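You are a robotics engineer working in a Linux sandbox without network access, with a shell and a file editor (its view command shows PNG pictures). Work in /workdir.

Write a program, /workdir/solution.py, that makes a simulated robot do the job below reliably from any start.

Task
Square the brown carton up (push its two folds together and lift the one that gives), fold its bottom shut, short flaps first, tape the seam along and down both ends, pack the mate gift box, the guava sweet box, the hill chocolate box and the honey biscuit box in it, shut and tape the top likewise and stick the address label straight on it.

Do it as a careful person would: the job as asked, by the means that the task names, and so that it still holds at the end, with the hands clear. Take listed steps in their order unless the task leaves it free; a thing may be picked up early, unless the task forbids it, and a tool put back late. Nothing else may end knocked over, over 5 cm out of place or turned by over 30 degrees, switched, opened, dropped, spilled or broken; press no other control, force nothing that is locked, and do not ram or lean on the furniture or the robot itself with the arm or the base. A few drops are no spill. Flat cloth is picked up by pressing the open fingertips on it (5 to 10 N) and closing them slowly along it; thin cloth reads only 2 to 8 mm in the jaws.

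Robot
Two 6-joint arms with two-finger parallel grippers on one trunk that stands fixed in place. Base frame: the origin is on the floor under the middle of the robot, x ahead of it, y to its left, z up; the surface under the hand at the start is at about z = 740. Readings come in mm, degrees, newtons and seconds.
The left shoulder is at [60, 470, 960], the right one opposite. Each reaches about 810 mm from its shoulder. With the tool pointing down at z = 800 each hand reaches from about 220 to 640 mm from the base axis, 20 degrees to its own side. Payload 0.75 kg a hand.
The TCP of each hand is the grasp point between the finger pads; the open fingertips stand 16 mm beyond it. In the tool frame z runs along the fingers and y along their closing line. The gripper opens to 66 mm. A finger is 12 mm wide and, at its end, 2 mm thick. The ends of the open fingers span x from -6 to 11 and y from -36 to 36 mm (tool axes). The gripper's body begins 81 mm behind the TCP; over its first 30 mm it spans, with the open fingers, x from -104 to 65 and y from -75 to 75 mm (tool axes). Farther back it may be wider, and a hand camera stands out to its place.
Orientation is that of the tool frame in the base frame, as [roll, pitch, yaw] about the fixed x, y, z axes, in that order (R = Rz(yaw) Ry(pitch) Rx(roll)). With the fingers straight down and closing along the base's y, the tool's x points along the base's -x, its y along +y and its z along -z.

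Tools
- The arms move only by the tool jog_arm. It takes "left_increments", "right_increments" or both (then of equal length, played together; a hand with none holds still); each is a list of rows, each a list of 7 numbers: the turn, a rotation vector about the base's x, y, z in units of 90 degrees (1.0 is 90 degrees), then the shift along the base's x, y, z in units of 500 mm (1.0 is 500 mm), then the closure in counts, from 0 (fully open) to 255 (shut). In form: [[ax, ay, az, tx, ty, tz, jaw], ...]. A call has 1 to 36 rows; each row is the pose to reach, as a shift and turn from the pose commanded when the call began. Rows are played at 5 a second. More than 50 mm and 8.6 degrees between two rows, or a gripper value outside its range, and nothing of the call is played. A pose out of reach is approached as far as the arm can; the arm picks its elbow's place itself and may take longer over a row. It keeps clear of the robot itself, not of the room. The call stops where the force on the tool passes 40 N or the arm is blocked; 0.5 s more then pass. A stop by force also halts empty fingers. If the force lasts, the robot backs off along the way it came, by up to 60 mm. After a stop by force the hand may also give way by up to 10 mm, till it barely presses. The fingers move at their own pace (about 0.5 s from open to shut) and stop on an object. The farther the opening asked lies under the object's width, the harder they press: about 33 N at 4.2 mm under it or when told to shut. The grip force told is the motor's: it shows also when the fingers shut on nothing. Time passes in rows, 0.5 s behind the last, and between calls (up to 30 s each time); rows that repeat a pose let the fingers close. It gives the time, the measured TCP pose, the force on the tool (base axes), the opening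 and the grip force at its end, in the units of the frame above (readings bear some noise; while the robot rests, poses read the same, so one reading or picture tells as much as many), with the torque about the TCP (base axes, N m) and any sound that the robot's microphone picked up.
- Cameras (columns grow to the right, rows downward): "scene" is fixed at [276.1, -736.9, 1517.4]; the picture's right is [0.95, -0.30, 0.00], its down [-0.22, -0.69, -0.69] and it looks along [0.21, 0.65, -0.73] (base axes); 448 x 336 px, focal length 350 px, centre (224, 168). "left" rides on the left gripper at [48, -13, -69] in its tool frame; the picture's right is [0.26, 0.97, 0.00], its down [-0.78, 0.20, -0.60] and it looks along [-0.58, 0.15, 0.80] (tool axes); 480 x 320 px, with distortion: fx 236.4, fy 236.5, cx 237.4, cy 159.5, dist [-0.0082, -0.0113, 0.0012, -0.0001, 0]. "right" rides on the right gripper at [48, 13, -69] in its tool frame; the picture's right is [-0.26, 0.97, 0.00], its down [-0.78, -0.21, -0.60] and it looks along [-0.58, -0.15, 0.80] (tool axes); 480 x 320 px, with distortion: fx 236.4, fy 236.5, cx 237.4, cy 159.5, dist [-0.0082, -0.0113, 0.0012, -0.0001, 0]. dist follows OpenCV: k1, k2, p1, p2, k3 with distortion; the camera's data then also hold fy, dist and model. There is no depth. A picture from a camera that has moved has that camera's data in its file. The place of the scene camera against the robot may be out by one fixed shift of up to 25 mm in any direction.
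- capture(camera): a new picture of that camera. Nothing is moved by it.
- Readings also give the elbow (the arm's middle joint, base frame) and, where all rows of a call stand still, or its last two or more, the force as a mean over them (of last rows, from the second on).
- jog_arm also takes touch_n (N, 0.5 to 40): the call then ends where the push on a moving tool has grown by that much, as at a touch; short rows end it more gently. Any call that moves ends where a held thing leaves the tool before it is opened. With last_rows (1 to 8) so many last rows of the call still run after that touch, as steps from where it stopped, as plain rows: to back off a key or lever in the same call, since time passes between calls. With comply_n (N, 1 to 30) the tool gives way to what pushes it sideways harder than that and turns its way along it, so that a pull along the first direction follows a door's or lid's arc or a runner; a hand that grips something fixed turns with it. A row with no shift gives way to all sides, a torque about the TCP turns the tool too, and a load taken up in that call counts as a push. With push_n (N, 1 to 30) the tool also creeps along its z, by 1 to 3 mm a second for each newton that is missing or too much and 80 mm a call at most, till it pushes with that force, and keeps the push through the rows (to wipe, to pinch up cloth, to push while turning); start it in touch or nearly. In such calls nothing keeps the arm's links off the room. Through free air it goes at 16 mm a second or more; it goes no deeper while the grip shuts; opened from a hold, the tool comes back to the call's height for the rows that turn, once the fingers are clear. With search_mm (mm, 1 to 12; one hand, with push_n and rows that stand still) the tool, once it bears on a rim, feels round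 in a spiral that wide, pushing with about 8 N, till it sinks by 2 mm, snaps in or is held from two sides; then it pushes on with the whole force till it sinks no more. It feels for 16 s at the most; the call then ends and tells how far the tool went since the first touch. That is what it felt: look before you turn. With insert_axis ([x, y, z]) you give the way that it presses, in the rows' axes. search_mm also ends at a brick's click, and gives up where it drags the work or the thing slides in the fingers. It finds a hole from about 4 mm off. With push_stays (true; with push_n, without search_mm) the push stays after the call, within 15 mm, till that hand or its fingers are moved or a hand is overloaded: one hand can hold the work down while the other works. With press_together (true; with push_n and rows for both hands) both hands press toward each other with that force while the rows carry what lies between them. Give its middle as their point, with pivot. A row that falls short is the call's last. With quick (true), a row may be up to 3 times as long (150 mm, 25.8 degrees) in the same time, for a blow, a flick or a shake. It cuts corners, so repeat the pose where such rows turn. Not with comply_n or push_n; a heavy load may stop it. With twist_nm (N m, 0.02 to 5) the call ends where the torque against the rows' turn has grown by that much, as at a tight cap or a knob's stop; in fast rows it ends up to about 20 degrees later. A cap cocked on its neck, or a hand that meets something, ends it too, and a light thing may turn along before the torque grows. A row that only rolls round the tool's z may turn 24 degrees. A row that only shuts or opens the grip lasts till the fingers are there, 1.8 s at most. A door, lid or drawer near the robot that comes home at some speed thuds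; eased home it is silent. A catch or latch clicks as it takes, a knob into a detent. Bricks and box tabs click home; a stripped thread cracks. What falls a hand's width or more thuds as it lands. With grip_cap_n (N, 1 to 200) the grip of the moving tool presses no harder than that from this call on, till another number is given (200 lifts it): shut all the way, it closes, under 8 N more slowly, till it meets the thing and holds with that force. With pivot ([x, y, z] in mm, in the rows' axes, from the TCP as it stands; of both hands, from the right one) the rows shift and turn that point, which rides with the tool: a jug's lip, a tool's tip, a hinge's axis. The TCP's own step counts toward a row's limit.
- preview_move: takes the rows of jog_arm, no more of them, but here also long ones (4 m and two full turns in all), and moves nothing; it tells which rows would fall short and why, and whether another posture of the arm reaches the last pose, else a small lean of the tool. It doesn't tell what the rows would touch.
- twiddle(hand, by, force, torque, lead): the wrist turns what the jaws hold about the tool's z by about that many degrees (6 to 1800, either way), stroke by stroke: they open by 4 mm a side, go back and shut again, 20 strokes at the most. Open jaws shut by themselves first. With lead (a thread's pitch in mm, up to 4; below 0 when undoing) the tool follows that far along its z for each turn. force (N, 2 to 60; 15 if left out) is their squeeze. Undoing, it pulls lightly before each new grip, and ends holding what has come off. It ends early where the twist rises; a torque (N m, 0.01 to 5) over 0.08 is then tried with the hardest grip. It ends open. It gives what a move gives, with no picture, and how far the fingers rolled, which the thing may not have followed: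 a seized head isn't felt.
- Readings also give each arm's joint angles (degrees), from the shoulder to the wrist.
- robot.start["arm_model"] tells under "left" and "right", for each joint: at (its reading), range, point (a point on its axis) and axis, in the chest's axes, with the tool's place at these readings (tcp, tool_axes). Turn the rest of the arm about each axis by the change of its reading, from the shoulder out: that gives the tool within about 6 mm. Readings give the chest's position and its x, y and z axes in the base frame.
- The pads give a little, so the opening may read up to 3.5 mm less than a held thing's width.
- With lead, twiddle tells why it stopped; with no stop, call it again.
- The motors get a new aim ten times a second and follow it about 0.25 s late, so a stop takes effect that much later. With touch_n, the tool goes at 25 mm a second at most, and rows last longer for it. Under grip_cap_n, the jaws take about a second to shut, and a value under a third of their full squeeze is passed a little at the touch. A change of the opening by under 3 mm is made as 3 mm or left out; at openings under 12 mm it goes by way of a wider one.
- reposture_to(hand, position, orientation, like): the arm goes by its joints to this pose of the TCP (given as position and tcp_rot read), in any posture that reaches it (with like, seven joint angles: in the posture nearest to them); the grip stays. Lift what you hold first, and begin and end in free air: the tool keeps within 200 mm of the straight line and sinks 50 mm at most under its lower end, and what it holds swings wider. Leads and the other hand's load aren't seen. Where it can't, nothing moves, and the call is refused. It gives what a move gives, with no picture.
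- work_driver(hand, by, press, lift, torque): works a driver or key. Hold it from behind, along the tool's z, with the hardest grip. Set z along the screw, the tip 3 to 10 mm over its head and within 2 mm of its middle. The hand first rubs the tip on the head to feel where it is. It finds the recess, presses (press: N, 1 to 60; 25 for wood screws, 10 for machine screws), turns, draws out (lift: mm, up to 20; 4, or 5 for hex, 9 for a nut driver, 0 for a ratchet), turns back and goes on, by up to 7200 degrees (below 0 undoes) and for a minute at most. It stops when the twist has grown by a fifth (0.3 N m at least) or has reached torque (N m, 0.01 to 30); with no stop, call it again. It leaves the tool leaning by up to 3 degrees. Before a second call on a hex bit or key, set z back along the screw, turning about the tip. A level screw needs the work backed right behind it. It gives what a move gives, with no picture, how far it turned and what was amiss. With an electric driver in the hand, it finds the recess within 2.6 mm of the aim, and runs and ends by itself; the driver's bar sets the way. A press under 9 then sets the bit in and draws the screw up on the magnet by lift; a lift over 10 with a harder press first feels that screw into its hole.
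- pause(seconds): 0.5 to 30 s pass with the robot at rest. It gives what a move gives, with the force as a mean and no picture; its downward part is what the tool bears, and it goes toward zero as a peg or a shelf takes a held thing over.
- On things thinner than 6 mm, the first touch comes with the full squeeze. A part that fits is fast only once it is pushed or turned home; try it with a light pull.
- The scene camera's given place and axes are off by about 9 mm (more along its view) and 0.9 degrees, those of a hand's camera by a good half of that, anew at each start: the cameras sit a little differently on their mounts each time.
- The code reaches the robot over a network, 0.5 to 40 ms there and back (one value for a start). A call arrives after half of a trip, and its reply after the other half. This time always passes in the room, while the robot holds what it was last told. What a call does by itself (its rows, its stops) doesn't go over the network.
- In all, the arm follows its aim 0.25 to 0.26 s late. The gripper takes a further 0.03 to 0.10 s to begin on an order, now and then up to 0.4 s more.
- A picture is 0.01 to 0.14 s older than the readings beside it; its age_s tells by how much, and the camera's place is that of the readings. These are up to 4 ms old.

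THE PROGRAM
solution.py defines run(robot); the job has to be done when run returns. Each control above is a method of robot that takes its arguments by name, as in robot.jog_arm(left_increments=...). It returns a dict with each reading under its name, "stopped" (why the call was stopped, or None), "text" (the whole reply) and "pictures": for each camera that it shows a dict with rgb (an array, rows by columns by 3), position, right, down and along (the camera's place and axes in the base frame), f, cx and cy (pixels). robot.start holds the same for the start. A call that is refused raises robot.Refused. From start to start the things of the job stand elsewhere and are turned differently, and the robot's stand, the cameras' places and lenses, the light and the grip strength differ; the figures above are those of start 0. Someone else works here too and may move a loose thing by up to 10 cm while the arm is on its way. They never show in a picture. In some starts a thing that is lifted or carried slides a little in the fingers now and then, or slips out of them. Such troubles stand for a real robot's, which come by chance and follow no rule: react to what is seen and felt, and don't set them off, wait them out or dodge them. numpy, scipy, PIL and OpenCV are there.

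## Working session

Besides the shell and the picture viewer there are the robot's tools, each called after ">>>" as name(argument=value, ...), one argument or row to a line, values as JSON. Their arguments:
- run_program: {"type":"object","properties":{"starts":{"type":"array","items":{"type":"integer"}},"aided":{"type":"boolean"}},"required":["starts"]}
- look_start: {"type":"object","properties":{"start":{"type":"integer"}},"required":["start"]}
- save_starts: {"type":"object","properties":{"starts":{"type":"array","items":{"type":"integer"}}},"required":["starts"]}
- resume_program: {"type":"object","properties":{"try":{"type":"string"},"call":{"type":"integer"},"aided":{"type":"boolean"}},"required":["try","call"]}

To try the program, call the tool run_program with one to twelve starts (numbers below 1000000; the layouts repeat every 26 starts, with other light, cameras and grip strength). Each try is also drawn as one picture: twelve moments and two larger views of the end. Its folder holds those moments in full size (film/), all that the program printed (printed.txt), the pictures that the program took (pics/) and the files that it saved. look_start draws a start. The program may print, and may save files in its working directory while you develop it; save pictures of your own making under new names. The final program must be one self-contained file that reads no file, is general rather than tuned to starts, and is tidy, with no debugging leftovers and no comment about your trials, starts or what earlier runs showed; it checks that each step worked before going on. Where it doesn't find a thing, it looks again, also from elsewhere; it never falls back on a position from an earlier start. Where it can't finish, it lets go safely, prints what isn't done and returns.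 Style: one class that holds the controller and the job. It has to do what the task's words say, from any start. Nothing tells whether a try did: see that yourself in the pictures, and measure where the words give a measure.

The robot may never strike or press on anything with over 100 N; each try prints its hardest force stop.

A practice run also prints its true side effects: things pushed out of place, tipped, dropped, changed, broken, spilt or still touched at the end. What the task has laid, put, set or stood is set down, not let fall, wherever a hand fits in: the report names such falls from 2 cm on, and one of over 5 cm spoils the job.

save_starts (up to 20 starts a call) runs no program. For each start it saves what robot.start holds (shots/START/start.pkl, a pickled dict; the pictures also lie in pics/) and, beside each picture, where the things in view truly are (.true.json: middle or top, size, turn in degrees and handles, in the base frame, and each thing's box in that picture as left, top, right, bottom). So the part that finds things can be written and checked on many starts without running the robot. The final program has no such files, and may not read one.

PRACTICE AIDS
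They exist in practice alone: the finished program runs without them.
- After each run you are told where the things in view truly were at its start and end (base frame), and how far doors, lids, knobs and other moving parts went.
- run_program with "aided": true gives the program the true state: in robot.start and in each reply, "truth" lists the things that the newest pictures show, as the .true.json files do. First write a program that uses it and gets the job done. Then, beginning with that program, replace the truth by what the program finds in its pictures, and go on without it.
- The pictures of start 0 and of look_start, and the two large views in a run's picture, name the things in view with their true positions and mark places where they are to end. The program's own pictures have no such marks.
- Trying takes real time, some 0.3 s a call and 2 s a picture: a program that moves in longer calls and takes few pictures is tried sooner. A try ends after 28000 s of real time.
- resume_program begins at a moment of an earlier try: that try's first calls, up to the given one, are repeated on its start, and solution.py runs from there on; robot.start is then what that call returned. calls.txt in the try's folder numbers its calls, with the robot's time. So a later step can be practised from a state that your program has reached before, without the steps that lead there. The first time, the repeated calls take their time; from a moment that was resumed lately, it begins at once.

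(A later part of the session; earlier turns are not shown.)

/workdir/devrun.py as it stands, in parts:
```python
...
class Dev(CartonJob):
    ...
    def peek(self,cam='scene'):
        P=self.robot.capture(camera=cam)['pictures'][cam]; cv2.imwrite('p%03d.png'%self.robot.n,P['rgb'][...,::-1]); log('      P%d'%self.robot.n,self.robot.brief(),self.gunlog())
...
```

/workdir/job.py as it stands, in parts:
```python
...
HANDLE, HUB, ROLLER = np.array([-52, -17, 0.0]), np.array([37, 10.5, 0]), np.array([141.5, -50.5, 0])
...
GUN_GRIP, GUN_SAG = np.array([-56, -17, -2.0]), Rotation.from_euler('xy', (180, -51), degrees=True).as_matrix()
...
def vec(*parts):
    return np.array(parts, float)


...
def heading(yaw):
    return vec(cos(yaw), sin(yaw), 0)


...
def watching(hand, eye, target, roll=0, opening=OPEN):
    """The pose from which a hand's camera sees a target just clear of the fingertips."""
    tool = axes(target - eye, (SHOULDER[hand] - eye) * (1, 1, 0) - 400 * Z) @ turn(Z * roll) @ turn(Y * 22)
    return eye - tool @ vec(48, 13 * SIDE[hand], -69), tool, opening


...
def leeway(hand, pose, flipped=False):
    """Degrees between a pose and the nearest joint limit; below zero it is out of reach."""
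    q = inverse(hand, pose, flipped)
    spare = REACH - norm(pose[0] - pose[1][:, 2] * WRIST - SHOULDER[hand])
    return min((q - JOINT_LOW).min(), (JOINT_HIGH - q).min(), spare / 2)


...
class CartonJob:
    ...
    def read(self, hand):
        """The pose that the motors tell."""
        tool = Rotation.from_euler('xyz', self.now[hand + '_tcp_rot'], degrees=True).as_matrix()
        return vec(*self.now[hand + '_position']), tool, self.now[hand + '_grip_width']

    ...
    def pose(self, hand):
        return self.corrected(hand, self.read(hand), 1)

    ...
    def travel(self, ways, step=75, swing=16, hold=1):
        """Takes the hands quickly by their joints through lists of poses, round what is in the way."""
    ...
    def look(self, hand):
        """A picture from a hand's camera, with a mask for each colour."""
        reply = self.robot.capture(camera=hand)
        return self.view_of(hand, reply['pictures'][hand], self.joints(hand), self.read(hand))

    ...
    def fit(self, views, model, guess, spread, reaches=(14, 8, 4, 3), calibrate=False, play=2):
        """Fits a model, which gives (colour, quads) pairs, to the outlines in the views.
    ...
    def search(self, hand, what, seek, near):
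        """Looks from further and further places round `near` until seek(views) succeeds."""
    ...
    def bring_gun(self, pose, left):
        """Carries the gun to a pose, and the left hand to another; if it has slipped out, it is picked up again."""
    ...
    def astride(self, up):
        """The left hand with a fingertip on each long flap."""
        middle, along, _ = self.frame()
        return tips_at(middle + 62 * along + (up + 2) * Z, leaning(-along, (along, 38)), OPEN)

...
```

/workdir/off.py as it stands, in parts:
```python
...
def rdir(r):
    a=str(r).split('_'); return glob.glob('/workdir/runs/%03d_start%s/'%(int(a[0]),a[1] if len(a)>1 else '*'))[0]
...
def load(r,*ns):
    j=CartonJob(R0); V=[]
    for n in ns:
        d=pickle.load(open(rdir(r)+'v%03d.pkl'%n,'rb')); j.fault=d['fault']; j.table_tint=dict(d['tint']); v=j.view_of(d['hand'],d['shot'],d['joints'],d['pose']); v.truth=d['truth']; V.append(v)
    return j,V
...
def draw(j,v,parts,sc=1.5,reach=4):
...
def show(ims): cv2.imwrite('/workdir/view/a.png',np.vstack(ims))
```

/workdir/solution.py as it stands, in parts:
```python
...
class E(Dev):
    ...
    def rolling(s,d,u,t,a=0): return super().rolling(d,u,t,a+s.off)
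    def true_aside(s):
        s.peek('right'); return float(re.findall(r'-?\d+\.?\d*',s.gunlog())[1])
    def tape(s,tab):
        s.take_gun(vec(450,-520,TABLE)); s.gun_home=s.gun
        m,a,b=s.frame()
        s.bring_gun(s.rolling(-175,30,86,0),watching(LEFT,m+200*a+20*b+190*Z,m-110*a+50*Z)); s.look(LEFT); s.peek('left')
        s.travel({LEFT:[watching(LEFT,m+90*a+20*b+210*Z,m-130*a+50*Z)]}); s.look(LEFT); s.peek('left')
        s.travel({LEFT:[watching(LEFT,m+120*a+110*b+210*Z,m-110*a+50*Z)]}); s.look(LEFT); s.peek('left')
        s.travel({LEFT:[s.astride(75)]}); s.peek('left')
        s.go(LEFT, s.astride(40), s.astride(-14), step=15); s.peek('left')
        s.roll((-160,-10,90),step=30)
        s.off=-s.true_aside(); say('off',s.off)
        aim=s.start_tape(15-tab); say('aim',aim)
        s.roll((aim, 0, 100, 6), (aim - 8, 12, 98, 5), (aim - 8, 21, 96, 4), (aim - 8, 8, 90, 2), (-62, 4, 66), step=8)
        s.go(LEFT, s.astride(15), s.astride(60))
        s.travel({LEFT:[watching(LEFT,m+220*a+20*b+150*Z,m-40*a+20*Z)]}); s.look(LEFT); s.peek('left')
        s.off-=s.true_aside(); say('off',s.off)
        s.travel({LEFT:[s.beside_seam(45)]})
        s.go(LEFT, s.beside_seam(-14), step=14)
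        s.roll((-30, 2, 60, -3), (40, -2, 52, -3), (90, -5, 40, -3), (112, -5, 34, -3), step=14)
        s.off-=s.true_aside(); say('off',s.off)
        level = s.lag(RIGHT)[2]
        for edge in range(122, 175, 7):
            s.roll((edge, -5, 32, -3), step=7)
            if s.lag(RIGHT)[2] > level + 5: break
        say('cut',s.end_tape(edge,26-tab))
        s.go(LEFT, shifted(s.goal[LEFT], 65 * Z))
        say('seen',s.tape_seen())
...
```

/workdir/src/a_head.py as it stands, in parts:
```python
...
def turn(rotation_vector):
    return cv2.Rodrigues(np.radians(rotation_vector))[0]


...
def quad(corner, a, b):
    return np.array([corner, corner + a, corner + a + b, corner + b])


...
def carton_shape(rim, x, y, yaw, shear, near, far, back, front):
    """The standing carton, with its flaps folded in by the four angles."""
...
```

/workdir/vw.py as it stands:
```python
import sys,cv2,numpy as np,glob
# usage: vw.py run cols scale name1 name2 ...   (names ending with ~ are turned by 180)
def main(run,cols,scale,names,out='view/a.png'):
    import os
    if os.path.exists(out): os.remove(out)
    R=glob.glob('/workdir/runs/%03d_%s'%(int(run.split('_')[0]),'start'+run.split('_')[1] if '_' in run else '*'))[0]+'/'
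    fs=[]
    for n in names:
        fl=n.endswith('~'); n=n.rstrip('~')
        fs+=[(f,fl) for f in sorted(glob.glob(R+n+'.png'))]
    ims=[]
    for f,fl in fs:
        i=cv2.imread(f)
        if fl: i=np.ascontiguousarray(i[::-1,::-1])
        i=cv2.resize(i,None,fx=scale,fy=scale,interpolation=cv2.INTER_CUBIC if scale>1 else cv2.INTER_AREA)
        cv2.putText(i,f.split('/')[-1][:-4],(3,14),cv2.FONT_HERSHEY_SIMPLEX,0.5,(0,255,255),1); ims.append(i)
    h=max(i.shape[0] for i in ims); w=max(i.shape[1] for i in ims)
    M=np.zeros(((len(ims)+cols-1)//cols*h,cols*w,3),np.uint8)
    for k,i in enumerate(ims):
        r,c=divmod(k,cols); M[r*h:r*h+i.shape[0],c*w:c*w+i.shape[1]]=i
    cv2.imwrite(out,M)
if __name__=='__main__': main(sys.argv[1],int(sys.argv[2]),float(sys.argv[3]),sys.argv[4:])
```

>>> resume_program(
  try="094_start25",
  call=147,
  aided=true,
)

```text
start 25: the program ran to its end; ended at 222 s after 12 calls; force stops 1, the hardest at 45 N; side effects: parcel gun is still touched; picture: runs/095_start25/film.png
truly, at the start (base frame, mm): brown carton middle [339.0, -183.0, 742.0], turned -90.0 degrees; mate gift box middle [279.0, 32.0, 760.0], turned -12.0 degrees; brown carton inside top [294.0, -183.0, 828.0], turned -90.0 degrees; guava sweet box middle [409.0, 66.0, 757.0], turned 112.0 degrees; hill chocolate box middle [534.0, -31.0, 753.0], turned 22.0 degrees; honey biscuit box middle [425.0, 213.0, 760.0], turned 172.0 degrees; address label middle [538.0, 149.0, 815.0], turned -76.0 degrees; brown carton back top flap middle [434.0, -352.0, 752.0], turned to 0.0 degrees (shut 90.0, open 0.0); brown carton front top flap middle [433.0, -182.0, 742.0], turned to 0.0 degrees (shut 90.0, open 0.0); brown carton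 back wall middle [340.0, -353.0, 752.0], turned to 178.0 degrees (shut 90.0, open 0.0); brown carton left top flap middle [429.0, -147.0, 749.0], turned to 0.0 degrees (shut 90.0, open 0.0); brown carton left wall middle [339.0, -148.0, 749.0], turned to 2.0 degrees (shut 90.0, open 0.0); leaflet middle [721.0, -262.0, 873.0], turned -92.0 degrees; brown carton back bottom flap middle [246.0, -354.0, 752.0], turned to 0.0 degrees (shut 90.0, open 0.0); label feeder middle [564.0, 155.0, 777.0], turned -76.0 degrees; brown carton front bottom flap middle [245.0, -184.0, 742.0], turned to 0.0 degrees (shut 90.0, open 0.0)
truly, at the end (base frame, mm): mate gift box middle [325.0, 309.0, 760.0], turned -89.0 degrees; brown carton inside top [371.0, -84.0, 921.0], turned 156.0 degrees; guava sweet box middle [296.0, 171.0, 757.0], turned 91.0 degrees; hill chocolate box middle [415.0, 339.0, 753.0], turned 90.0 degrees; honey biscuit box middle [425.0, 213.0, 760.0], turned 172.0 degrees; address label middle [538.0, 149.0, 815.0], turned -76.0 degrees; red tape gun middle [558.0, -175.0, 1089.0], turned -18.0 degrees; brown carton right bottom flap middle [296.0, -52.0, 924.0], turned to 88.7 degrees (shut 90.0, open 0.0); brown carton front bottom flap middle [394.0, -33.0, 957.0], turned to 45.5 degrees (shut 90.0, open 0.0); brown carton back bottom flap middle [344.0, -132.0, 957.0], turned to 46.1 degrees (shut 90.0, open 0.0); brown carton left bottom flap middle [441.0, -113.0, 924.0], turned to 88.7 degrees (shut 90.0, open 0.0); brown carton back wall middle [331.0, -161.0, 876.0], turned to 92.1 degrees (shut 90.0, open 0.0); brown carton left wall middle [480.0, -132.0, 876.0], turned to 87.9 degrees (shut 90.0, open 0.0); brown carton front top flap middle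 [406.0, -6.0, 783.0], turned to 2.0 degrees (shut 90.0, open 0.0); brown carton back top flap middle [332.0, -160.0, 783.0], turned to 1.9 degrees (shut 90.0, open 0.0); brown carton left top flap middle [480.0, -132.0, 787.0], turned to 0.0 degrees (shut 90.0, open 0.0)
truly, parts that move: brown carton back top flap turns from 90 (shut) to 0 (open) degrees: 0 at the start, -1 to 8.4 on the way, 1.9 at the end; brown carton front top flap turns from 90 (shut) to 0 (open) degrees: 0 at the start, -0.6 to 3.3 on the way, 2 at the end; brown carton back wall turns from 90 (shut) to 0 (open) degrees: 178 at the start, 45 to 178 on the way, 92.1 at the end; brown carton left top flap turns from 90 (shut) to 0 (open) degrees: 0 at the start, 0 to 0 on the way, 0 at the end; brown carton left wall turns from 90 (shut) to 0 (open) degrees: 2 at the start, 2 to 135 on the way, 87.9 at the end; brown carton back bottom flap turns from 90 (shut) to 0 (open) degrees: 0 at the start, -3.7 to 58.4 on the way, 46.1 at the end; brown carton front bottom flap turns from 90 (shut) to 0 (open) degrees: 0 at the start, -4.1 to 61.8 on the way, 45.5 at the end; brown carton left bottom flap turns from 90 (shut) to 0 (open) degrees: 0 at the start, 0 to 102.2 on the way, 88.7 at the end
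== step 6 tape the bottom: call 147, sim 203, wall 0
FAILED at call 158                                      ~~~~~~~~~~~^^
  File "/workdir/job.py", line 1586, in <lambda>
    (f'fold the long {side} flaps', self.fold_long_flaps), (f'tape the {side}', lambda: self.tape(tab))]
                                                                                        ~~~~~~~~~^^^^^
  File "solution.py", line 11, in tape
    s.travel({LEFT:[watching(LEFT,m+90*a+20*b+210*Z,m-130*a+50*Z)]}); s.look(LEFT); s.peek('left')
    ~~~~~~~~^^^^^^^^^^^^^^^^^^^^^^^^^^^^^^^^^^^^^^^^^^^^^^^^^^^^^^^^
  File "/workdir/job.py", line 490, in travel
    raise RuntimeError(f'the {hand} hand does not reach {pose[0].round()}')
RuntimeError: the left hand does not reach [ 370.  -66. 1107.]
```

```bash
cd /workdir; python3 vw.py 95_25 1 2 p158~; grep -A1 "^#15[6-8]" runs/095_start25/log.txt | cut -c1-330; python3 - <<'E'
from job import *
np.set_printoptions(precision=0,suppress=True)
for place,rim in (((372,-90,67),927),((392,-90,67),844)):
  m=vec(*place[:2],rim); a=heading(place[2]+90); b=heading(place[2])
  for d in (60,100,140,180,220,260):
    print(rim,d,[round(leeway(LEFT,watching(LEFT,m+d*a+s*b+h*Z,m-110*a+40*Z,r))) for s in (0,40) for h in (110,170) for r in (0,45,90,180)])
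E
```

```text
#156 t221 <lambda>:1586>bring_gun:1317>travel:500 rows 23 | r tips [ 547.4 -165.8 1137.1] lag [ 2.2 -1.3  8.6] F [-11.7  -5.8 -11. ] w 21.8 q [ 24  24  48  24  76 -37] | l tips [ 285.4  -21.7 1092. ] lag [2.9 1.8 1.1] F [-0.4  5.7 -1.1] w 65.9 q [ 81  19  70 -46  73  34] 
      T front [406.0, -5.0, 876.0] 156.0 90 back wall [331.0, -161.0, 876.0]   bbf 46 btf 2 bw 92 fbf 46 ftf 2 lbf 89 ltf 0 lw 88 roller [-169.9   -2.6   15.4] tilt 86 skew [ 4.  -0.6] read [-174.   -17.1   21.6] 87
#157 look left <lambda>:1586>look:532 back wall [331.0, -161.0, 876.0]   bbf 46 btf 2 bw 92 fbf 46 ftf 2 lbf 89 ltf 0 lw 88 rbf 89
      P158 back wall [331.0, -161.0, 876.0]   bbf 46 btf 2 bw 92 fbf 46 ftf 2 lbf 89 ltf 0 lw 88 rbf 89 roller [-169.9   -2.6   15.4] tilt 86 skew [ 4.  -0.6] read [-174.   -17.1   21.6] 87
927 60 [-22, -22, 2, 34, -34, -33, -22, 43, 14, 12, 27, 27, -22, -22, 12, 48]
927 100 [3, -2, 14, 37, -22, -22, 4, 46, 28, 24, 32, 29, 3, 4, 26, 52]
927 140 [16, 10, 24, 40, -4, -5, 16, 50, 41, 35, 35, 31, 18, 17, 38, 50]
927 180 [26, 19, 27, 43, 8, 6, 26, 53, 50, 41, 37, 35, 30, 28, 43, 50]
927 220 [35, 28, 30, 45, 18, 15, 35, 55, 53, 43, 39, 39, 40, 38, 46, 52]
927 260 [43, 34, 32, 47, 26, 23, 37, 57, 55, 43, 39, 44, 48, 42, 43, 54]
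844 60 [-4, -22, 1, 23, -23, -24, -4, 34, 22, 17, 20, 20, -2, -1, 19, 38]
844 100 [11, 3, 11, 25, -7, -22, 10, 37, 35, 27, 23, 23, 17, 15, 30, 37]
844 140 [25, 15, 15, 28, 10, 5, 22, 40, 40, 31, 25, 26, 32, 29, 34, 37]
844 180 [33, 22, 18, 30, 23, 17, 27, 42, 43, 33, 27, 29, 46, 39, 36, 39]
844 220 [37, 25, 21, 31, 34, 27, 30, 44, 46, 36, 29, 33, 50, 42, 38, 42]
844 260 [39, 28, 22, 33, 43, 34, 32, 46, 49, 37, 30, 35, 54, 44, 40, 46]
```

View /workdir/view/a.png

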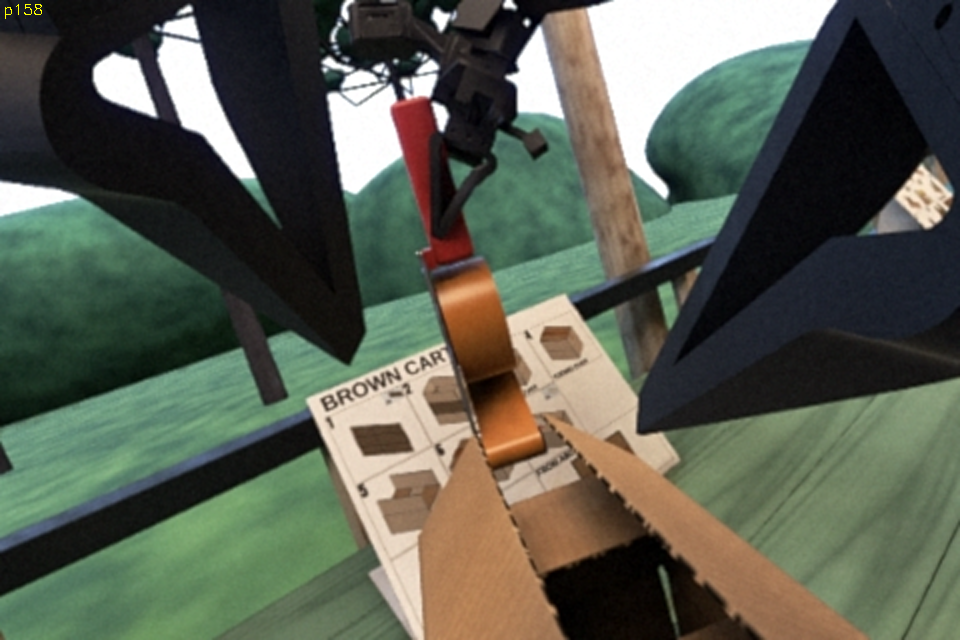

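```bash
cd /workdir; python3 - <<'E'
s=open('solution.py').read()
a=s.index("        s.bring_gun"); b=s.index("        s.travel({LEFT:[s.astride(75)]})")
s=s[:a]+"""        s.bring_gun(s.rolling(-175,50,86,0),watching(LEFT,m+215*a+15*b+150*Z,m-110*a+50*Z)); s.look(LEFT); s.peek('right')
        s.travel({LEFT:[watching(LEFT,m+200*a+20*b+190*Z,m-70*a+10*Z)]}); s.look(LEFT); s.peek('right')
"""+s[b:]
s=s.replace("m+220*a+20*b+150*Z,m-40*a+20*Z","m+235*a+20*b+150*Z,m-10*a+10*Z")
s=s.replace("    def true_aside","""    def look(s,h):
        v=super().look(h)
        if len(s.load[RIGHT]): pickle.dump((s.carton,s.pose(RIGHT),s.goal[RIGHT]),open('g%03d.pkl'%v.n,'wb'))
        return v
    def true_aside""")
open('solution.py','w').write(s)
E
```

```text
(no output)
```

>>> resume_program(
  try="094_start25",
  call=147,
  aided=true,
)

```text
start 25: the program ran to its end; ended at 269 s after 45 calls; force stops 0; side effects: parcel gun is still touched; picture: runs/096_start25/film.png
truly, at the start (base frame, mm): brown carton middle [339.0, -183.0, 742.0], turned -90.0 degrees; mate gift box middle [279.0, 32.0, 760.0], turned -12.0 degrees; brown carton inside top [294.0, -183.0, 828.0], turned -90.0 degrees; guava sweet box middle [409.0, 66.0, 757.0], turned 112.0 degrees; hill chocolate box middle [534.0, -31.0, 753.0], turned 22.0 degrees; honey biscuit box middle [425.0, 213.0, 760.0], turned 172.0 degrees; address label middle [538.0, 149.0, 815.0], turned -76.0 degrees; brown carton back top flap middle [434.0, -352.0, 752.0], turned to 0.0 degrees (shut 90.0, open 0.0); brown carton front top flap middle [433.0, -182.0, 742.0], turned to 0.0 degrees (shut 90.0, open 0.0); brown carton back wall middle [340.0, -353.0, 752.0], turned to 178.0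 degrees (shut 90.0, open 0.0); brown carton left top flap middle [429.0, -147.0, 749.0], turned to 0.0 degrees (shut 90.0, open 0.0); brown carton left wall middle [339.0, -148.0, 749.0], turned to 2.0 degrees (shut 90.0, open 0.0); leaflet middle [721.0, -262.0, 873.0], turned -92.0 degrees; brown carton back bottom flap middle [246.0, -354.0, 752.0], turned to 0.0 degrees (shut 90.0, open 0.0); label feeder middle [564.0, 155.0, 777.0], turned -76.0 degrees; brown carton front bottom flap middle [245.0, -184.0, 742.0], turned to 0.0 degrees (shut 90.0, open 0.0)
truly, at the end (base frame, mm): brown carton middle [406.0, -6.0, 876.0], turned 155.0 degrees; mate gift box middle [325.0, 309.0, 760.0], turned -89.0 degrees; brown carton inside top [370.0, -85.0, 921.0], turned 155.0 degrees; guava sweet box middle [296.0, 171.0, 757.0], turned 91.0 degrees; hill chocolate box middle [415.0, 339.0, 753.0], turned 90.0 degrees; honey biscuit box middle [425.0, 213.0, 760.0], turned 172.0 degrees; address label middle [538.0, 149.0, 815.0], turned -76.0 degrees; red tape gun middle [126.0, -81.0, 1130.0], turned -24.0 degrees; brown carton right bottom flap middle [295.0, -52.0, 923.0], turned to 89.9 degrees (shut 90.0, open 0.0); brown carton front bottom flap middle [388.0, -45.0, 927.0], turned to 90.2 degrees (shut 90.0, open 0.0); brown carton right wall middle [256.0, -32.0, 876.0], turned to 87.7 degrees (shut 90.0, open 0.0); brown carton back bottom flap middle [346.0, -122.0, 927.0], turned to 90.2 degrees (shut 90.0, open 0.0); brown carton left bottom flap middle [439.0, -115.0, 923.0], turned to 89.9 degrees (shut 90.0, open 0.0); brown carton right top flap middle [256.0, -32.0, 787.0], turned to 0.0 degrees (shut 90.0, open 0.0); brown carton back wall middle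 [328.0, -161.0, 876.0], turned to 92.3 degrees (shut 90.0, open 0.0); brown carton front top flap middle [406.0, -7.0, 783.0], turned to 2.1 degrees (shut 90.0, open 0.0)
truly, parts that move: brown carton back top flap turns from 90 (shut) to 0 (open) degrees: 0 at the start, 0 to 1.9 on the way, 1 at the end; brown carton front top flap turns from 90 (shut) to 0 (open) degrees: 0 at the start, 0 to 2.9 on the way, 2.1 at the end; brown carton back wall turns from 90 (shut) to 0 (open) degrees: 178 at the start, 92.1 to 178 on the way, 92.3 at the end; brown carton left top flap turns from 90 (shut) to 0 (open) degrees: 0 at the start, 0 to 0 on the way, 0 at the end; brown carton left wall turns from 90 (shut) to 0 (open) degrees: 2 at the start, 2 to 87.9 on the way, 87.9 at the end; brown carton back bottom flap turns from 90 (shut) to 0 (open) degrees: 0 at the start, 0 to 90.2 on the way, 90.2 at the end; brown carton front bottom flap turns from 90 (shut) to 0 (open) degrees: 0 at the start, 0 to 90.3 on the way, 90.2 at the end; brown carton left bottom flap turns from 90 (shut) to 0 (open) degrees: 88.7 at the start, 88.7 to 90 on the way, 89.9 at the end
== step 6 tape the bottom: call 147, sim 203, wall 0
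off 4.9
aim -86
off -13.999999999999998
off -16.799999999999997
cut True
seen 0.85
== end: call 192, sim 269, wall 476 {'jog_arm': 452, 'capture': 22}
```

>>> resume_program(
  try="094_start1",
  call=248,
  aided=true,
)

```text
start 1: the program ran to its end; ended at 399 s after 45 calls; force stops 31, the hardest at 61 N; side effects: parcel gun is still touched; picture: runs/097_start1/film.png
truly, at the start (base frame, mm): brown carton middle [329.0, -183.0, 742.0], turned -99.0 degrees; mate gift box middle [477.0, 21.0, 760.0], turned -14.0 degrees; brown carton inside top [284.0, -176.0, 828.0], turned -99.0 degrees; guava sweet box middle [274.0, 159.0, 757.0], turned 28.0 degrees; hill chocolate box middle [513.0, 188.0, 753.0], turned 13.0 degrees; honey biscuit box middle [391.0, 173.0, 760.0], turned -62.0 degrees; address label middle [603.0, 21.0, 815.0], turned -103.0 degrees; brown carton left wall middle [334.0, -148.0, 749.0], turned to 2.0 degrees (shut 90.0, open 0.0); brown carton left top flap middle [423.0, -162.0, 749.0], turned to 0.0 degrees (shut 90.0, open 0.0); brown carton front top flap middle [421.0, -197.0, 742.0], turned to 0.0 degrees (shut 90.0, open 0.0); brown carton back wall middle [303.0, -351.0, 752.0], turned to 178.0 degrees (shut 90.0, open 0.0); brown carton back top flap middle [396.0, -365.0, 752.0], turned to 0.0 degrees (shut 90.0, open 0.0); brown carton left bottom flap middle [245.0, -134.0, 749.0], turned to 0.0 degrees (shut 90.0, open 0.0); brown carton front bottom flap middle [236.0, -168.0, 742.0], turned to 0.0 degrees (shut 90.0, open 0.0); brown carton back bottom flap middle [210.0, -336.0, 752.0], turned to 0.0 degrees (shut 90.0, open 0.0); brown carton right wall middle [298.0, -386.0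, 745.0], turned to 2.0 degrees (shut 90.0, open 0.0)
truly, at the end (base frame, mm): brown carton middle [412.0, -19.0, 876.0], turned 157.0 degrees; mate gift box middle [300.0, 302.0, 760.0], turned -90.0 degrees; brown carton inside top [377.0, -99.0, 921.0], turned 157.0 degrees; guava sweet box middle [274.0, 159.0, 757.0], turned 28.0 degrees; hill chocolate box middle [494.0, 165.0, 753.0], turned 105.0 degrees; honey biscuit box middle [389.0, 210.0, 760.0], turned -90.0 degrees; address label middle [603.0, 21.0, 815.0], turned -103.0 degrees; red tape gun middle [131.0, -87.0, 1135.0], turned -29.0 degrees; brown carton right bottom flap middle [302.0, -68.0, 923.0], turned to 90.0 degrees (shut 90.0, open 0.0); brown carton right wall middle [263.0, -49.0, 876.0], turned to 87.9 degrees (shut 90.0, open 0.0); brown carton front bottom flap middle [395.0, -59.0, 927.0], turned to 90.2 degrees (shut 90.0, open 0.0); brown carton back bottom flap middle [354.0, -136.0, 927.0], turned to 90.2 degrees (shut 90.0, open 0.0); brown carton left bottom flap middle [447.0, -128.0, 923.0], turned to 90.0 degrees (shut 90.0, open 0.0); brown carton right top flap middle [263.0, -49.0, 787.0], turned to 0.1 degrees (shut 90.0, open 0.0); brown carton back wall middle [337.0, -176.0, 876.0], turned to 92.1 degrees (shut 90.0, open 0.0); brown carton front top flap middle [412.0, -20.0, 783.0], turned to 0.6 degrees (shut 90.0, open 0.0)
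truly, parts that move: brown carton left wall turns from 90 (shut) to 0 (open) degrees: 2 at the start, 2 to 135 on the way, 87.9 at the end; brown carton left top flap turns from 90 (shut) to 0 (open) degrees: 0 at the start, -0.1 to 0.1 on the way, 0.1 at the end; brown carton front top flap turns from 90 (shut) to 0 (open) degrees: 0 at the start, -0.1 to 1.6 on the way, 0.6 at the end; brown carton back wall turns from 90 (shut) to 0 (open) degrees: 178 at the start, 45 to 178 on the way, 92.1 at the end; brown carton back top flap turns from 90 (shut) to 0 (open) degrees: 0 at the start, -1.3 to 9.1 on the way, 0.4 at the end; brown carton left bottom flap turns from 90 (shut) to 0 (open) degrees: 0 at the start, 0 to 107.3 on the way, 90 at the end; brown carton front bottom flap turns from 90 (shut) to 0 (open) degrees: 0 at the start, -3 to 90.3 on the way, 90.2 at the end; brown carton back bottom flap turns from 90 (shut) to 0 (open) degrees: 0 at the start, -3 to 90.2 on the way, 90.2 at the end
== step 6 tape the bottom: call 248, sim 331, wall 0
off 13.1
aim -86
off 7.1
off 10.8
cut True
seen 0.55
== end: call 293, sim 399, wall 463 {'jog_arm': 438, 'capture': 24}
```

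```bash
cd /workdir; ls runs/096_start25/g*.pkl runs/097_start1/g*.pkl | tr '\n' ' '; grep "taped" runs/096_start25/log.txt runs/097_start1/log.txt; cat off.py | head -30
```

```text
runs/096_start25/g158.pkl runs/096_start25/g161.pkl runs/096_start25/g176.pkl runs/096_start25/g192.pkl runs/097_start1/g258.pkl runs/097_start1/g261.pkl runs/097_start1/g276.pkl runs/097_start1/g293.pkl runs/096_start25/log.txt:   taped 1.00 192
runs/096_start25/log.txt:   taped 0.85 192
runs/097_start1/log.txt:   taped 0.55 293
runs/097_start1/log.txt:   taped 1.00 293
"""offline helpers: rebuild views from a run"""
import sys,glob,pickle; sys.path.insert(0,'/workdir')
from job import *
np.set_printoptions(precision=1,suppress=True,linewidth=200)
def rdir(r):
    a=str(r).split('_'); return glob.glob('/workdir/runs/%03d_start%s/'%(int(a[0]),a[1] if len(a)>1 else '*'))[0]
class R0: start=pickle.load(open('/workdir/shots/0/start.pkl','rb'))
def load(r,*ns):
    j=CartonJob(R0); V=[]
    for n in ns:
        d=pickle.load(open(rdir(r)+'v%03d.pkl'%n,'rb')); j.fault=d['fault']; j.table_tint=dict(d['tint']); v=j.view_of(d['hand'],d['shot'],d['joints'],d['pose']); v.truth=d['truth']; V.append(v)
    return j,V
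COL=dict(card=(40,90,160),table=(60,110,60),hidden=(50,50,50),white=(255,255,255),red=(0,0,255),orange=(0,160,255),yellow=(0,255,255),purple=(200,0,160),green=(0,255,0))
def draw(j,v,parts,sc=1.5,reach=4):
    m=np.zeros(v.rgb.shape,np.uint8)
    for k in ('table','orange','card','hidden','white','red','yellow','purple','green'): m[v.masks[k]>.5]=COL[k]
    ims=[cv2.resize(np.uint8(np.clip(v.rgb[...,::-1]*1.3,0,255)),None,fx=sc,fy=sc),cv2.resize(m,None,fx=sc,fy=sc,interpolation=0)]
    for c,Q in parts:
        e=j.edges(v,c,Q,reach)
        for im in ims:
            cv2.polylines(im,[np.int32(np.clip(q*sc+.25,-3000,3000)*8) for q in j.project(v,Q)],True,(255,255,0),1,cv2.LINE_AA,3)
            if e:
                for p in e.found: cv2.circle(im,tuple(np.int32(p*sc+.5).tolist()),2,(255,0,255),-1)
        if e: print('found',len(e.found),'expected',e.expected)
    return np.hstack(ims)
def show(ims): cv2.imwrite('/workdir/view/a.png',np.vstack(ims))
```

```bash
cd /workdir; cat > t_gun.py <<'E'
from off import *
def tape_shape(pose):
    frame=pose[1]@GUN_SAG.T
    bend=[HUB+52*heading(a) for a in (170,220,270)]+[ROLLER+11*heading(a) for a in (265,330)]
    return np.array([quad(a-24*Z,b-a,48*Z) for a,b in zip(bend,bend[1:])])@frame.T+pose[0]-frame@GUN_GRIP
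if __name__=='__main__':
  ims=[]
  for r,n in (('96_25',158),('96_25',176),('97_1',258),('97_1',276)):
    j,(v,)=load(r,n); c,pose,goal=pickle.load(open(rdir(r)+'g%03d.pkl'%n,'rb'))
    fl=c.flaps if n%100==58 else (90,)*4
    ims.append(draw(j,v,[('card',carton_shape(c.rim,*c.place,0,*fl)),('orange',tape_shape(pose))],1.2,10)[::-1,::-1])
  show(ims)
E
python3 t_gun.py
```

```text
found 95 expected 141
found 33 expected 42
found 93 expected 122
found 56 expected 65
found 50 expected 123
found 33 expected 47
found 70 expected 102
found 47 expected 60
```

View /workdir/view/a.png

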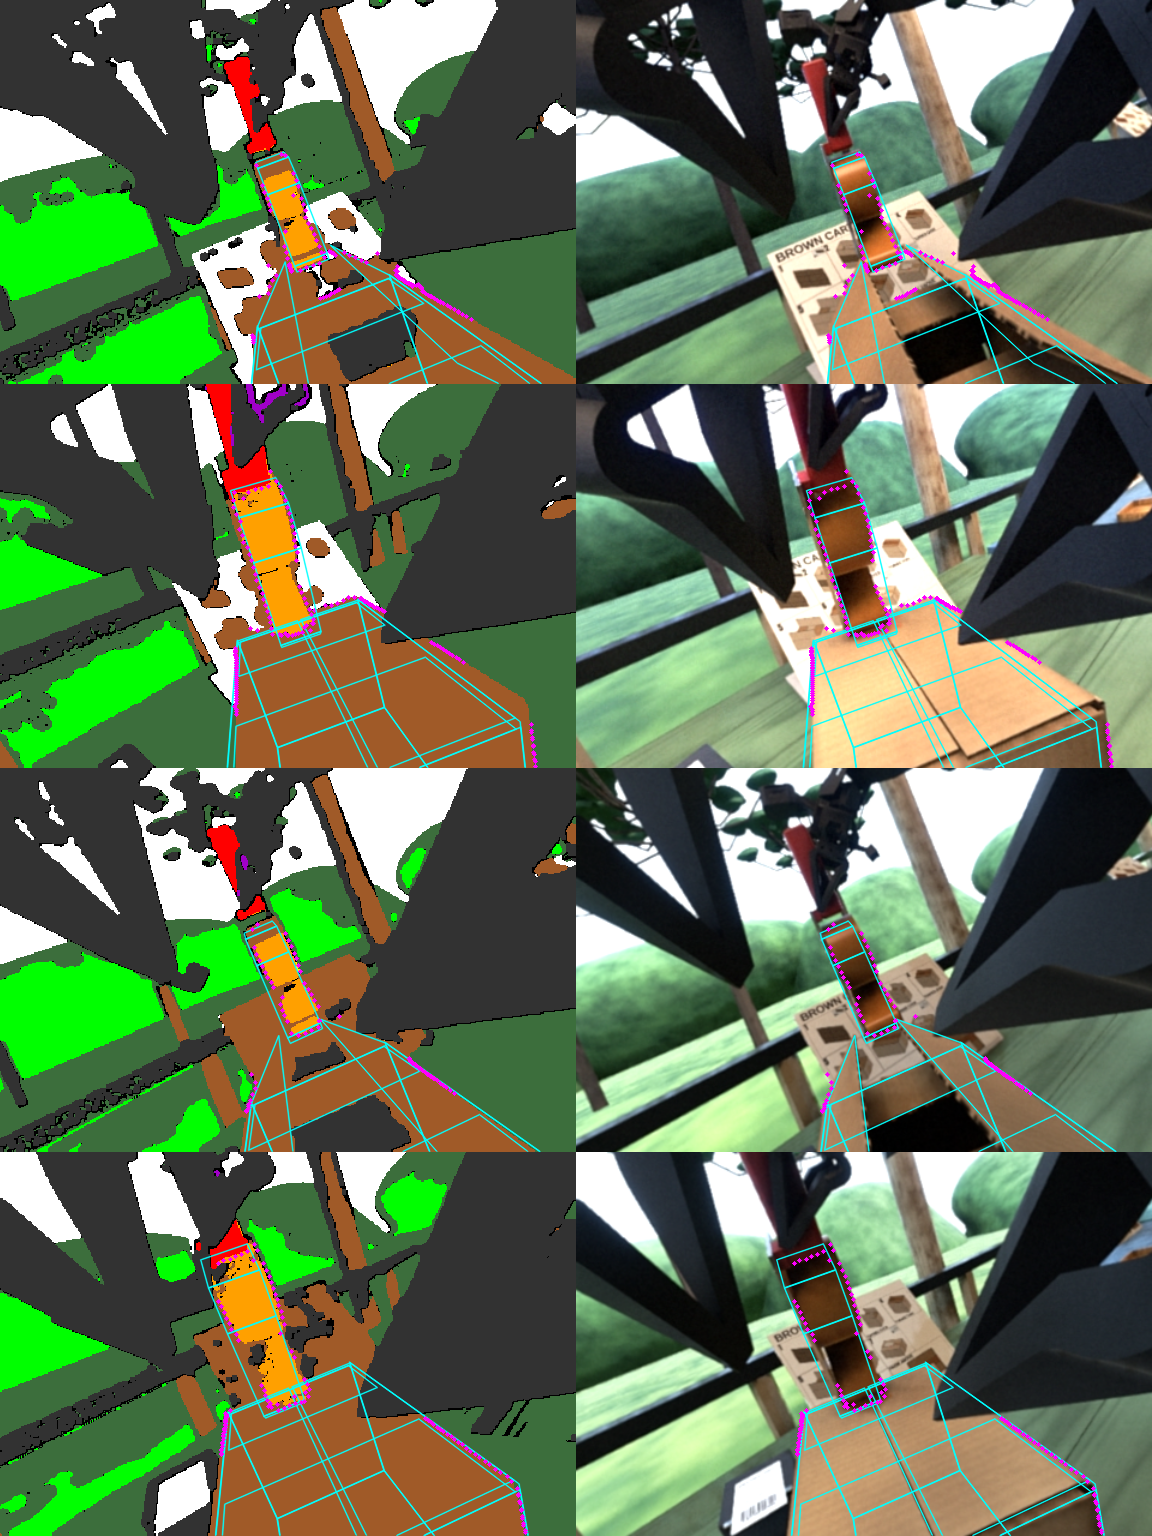

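```bash
cd /workdir; cat > t_gun2.py <<'E'
from off import *
def tape_shape(roller,frame):
    bend=[HUB+52*heading(a) for a in (170,220,270)]+[ROLLER+11*heading(a) for a in (265,330)]
    return np.array([quad(a-ROLLER-23*Z,b-a,46*Z) for a,b in zip(bend,bend[1:])])@frame.T+roller
ims=[]
for r,n in (('96_25',158),('96_25',161),('96_25',176),('97_1',258),('97_1',261),('97_1',276)):
    j,(v,)=load(r,n); c,pose,goal=pickle.load(open(rdir(r)+'g%03d.pkl'%n,'rb')); j.carton=c
    fl=c.flaps if n%100<70 else vec(90,90,90,90)
    L=open(rdir(r)+'log.txt').read(); t=re.search(r'roller (\[.*?\]).*?read (\[.*?\])',L[L.index('P%d'%(n+1+(n%100>70))):])
    place,sd,ag=j.fit([v],lambda w:[('card',carton_shape(c.rim,*w[:3],0,*fl[:2],*w[3:]))],(*c.place,*fl[2:]),(15,15,4,*[5*(fl[2]<80)+.1]*2),(20,12,6,4))
    F=pose[1]@GUN_SAG.T; ro=pose[0]+F@(ROLLER-GUN_GRIP)
    g,sd2,ag2=j.fit([v],lambda w:[('orange',tape_shape(ro+F@w[:3],F@turn(Y*w[3])))],(0,0,0,0),(6,6,20,3),(20,10,5,3))
    m,a,b=j.frame(place[:3]); B=np.array([a,b,Z])
    print(r,n,'carton',place,sd,'%.2f'%ag,'gun',g,'%.2f'%ag2,'roller',B@(ro+F@g[:3]-m-2*Z),'true',t.group(1),t.group(2))
    im=draw(j,v,[('card',carton_shape(c.rim,*place[:3],0,*fl[:2],*place[3:])),('orange',tape_shape(ro+F@g[:3],F@turn(Y*g[3])))],1.1,3)[::-1,::-1]
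    ims.append(im[:,im.shape[1]//2:])
show([np.hstack(ims[:3]),np.hstack(ims[3:])])
E
python3 t_gun2.py | grep -v found
```

```text
96_25 158 carton [ 384.  -102.7   65.1   41.5   48.2] [2.6 1.2 0.4 1.6 1.3] 0.57 gun [ 0.6  1.1 -6.4  1.6] 0.80 roller [-153.3    4.4   40.2] true [-168.    -2.6   35.8] [-173.9  -16.1   40.9]
96_25 161 carton [380.7 -96.   67.1  42.5  42.3] [1.6 0.8 0.3 2.  1.7] 0.64 gun [ 0.5  0.3 -7.2  1.4] 0.74 roller [-158.5   -5.1   40.4] true [-170.4   -1.5   35.4] [-174.2  -16.    41. ]
96_25 176 carton [370.6 -91.9  66.8  90.   90. ] [0.4 0.6 0.3 0.1 0.1] 0.54 gun [ 3.9 -3.1 -5.6  1.4] 0.62 roller [-58.7  15.3   4.7] true [-82.9  18.9  12. ] [-66.4   4.4   9.5]
97_1 258 carton [368.5 -94.1  64.5  43.4  46.8] [10.4  5.   0.5  4.5  1.6] 0.44 gun [-3.6  0.9  6.4 -0.2] 0.77 roller [-168.   -12.9   45.2] true [-170.3  -10.6   44.9] [-172.1   -4.6   41.4]
97_1 261 carton [368.7 -93.   64.3  43.9  40.6] [4.9 2.4 0.3 3.9 1.8] 0.62 gun [-2.5  2.2  7.  -1.1] 0.71 roller [-169.7  -13.9   44.3] true [-170.3  -10.6   44.9] [-172.2   -4.5   41.5]
97_1 276 carton [364.5 -91.4  64.2  90.   90. ] [0.5 0.5 0.3 0.1 0.1] 0.63 gun [ 4.4  3.8  7.9 -0.2] 0.50 roller [-69.8   5.9   7.1] true [-82.4   6.   11.6] [-64.6  15.2   9.6]
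```

View /workdir/view/a.png

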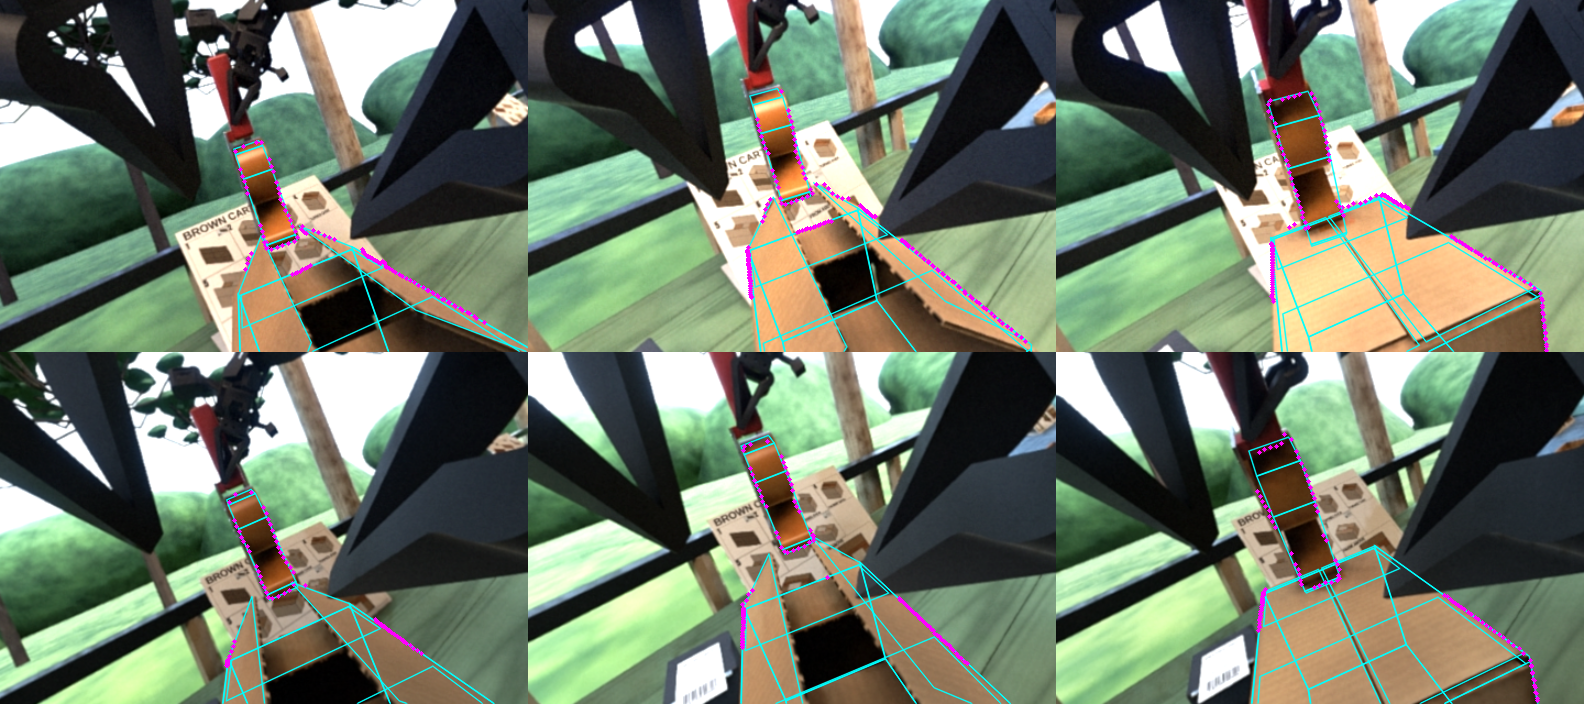

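```bash
cd /workdir; python3 - <<'E'
from off import *
ims=[]
for r,n in (('96_25',192),('97_1',293),('94_9',148),('94_25',175)):
    j,(v,)=load(r,n); im=draw(j,v,[],1.0,3)[::-1,::-1]; ims.append(np.vstack([np.uint8(v.rgb[::-1,::-1,::-1]),im[:,:480]]))
show([np.hstack(ims)])
E
```

```text
(no output)
```

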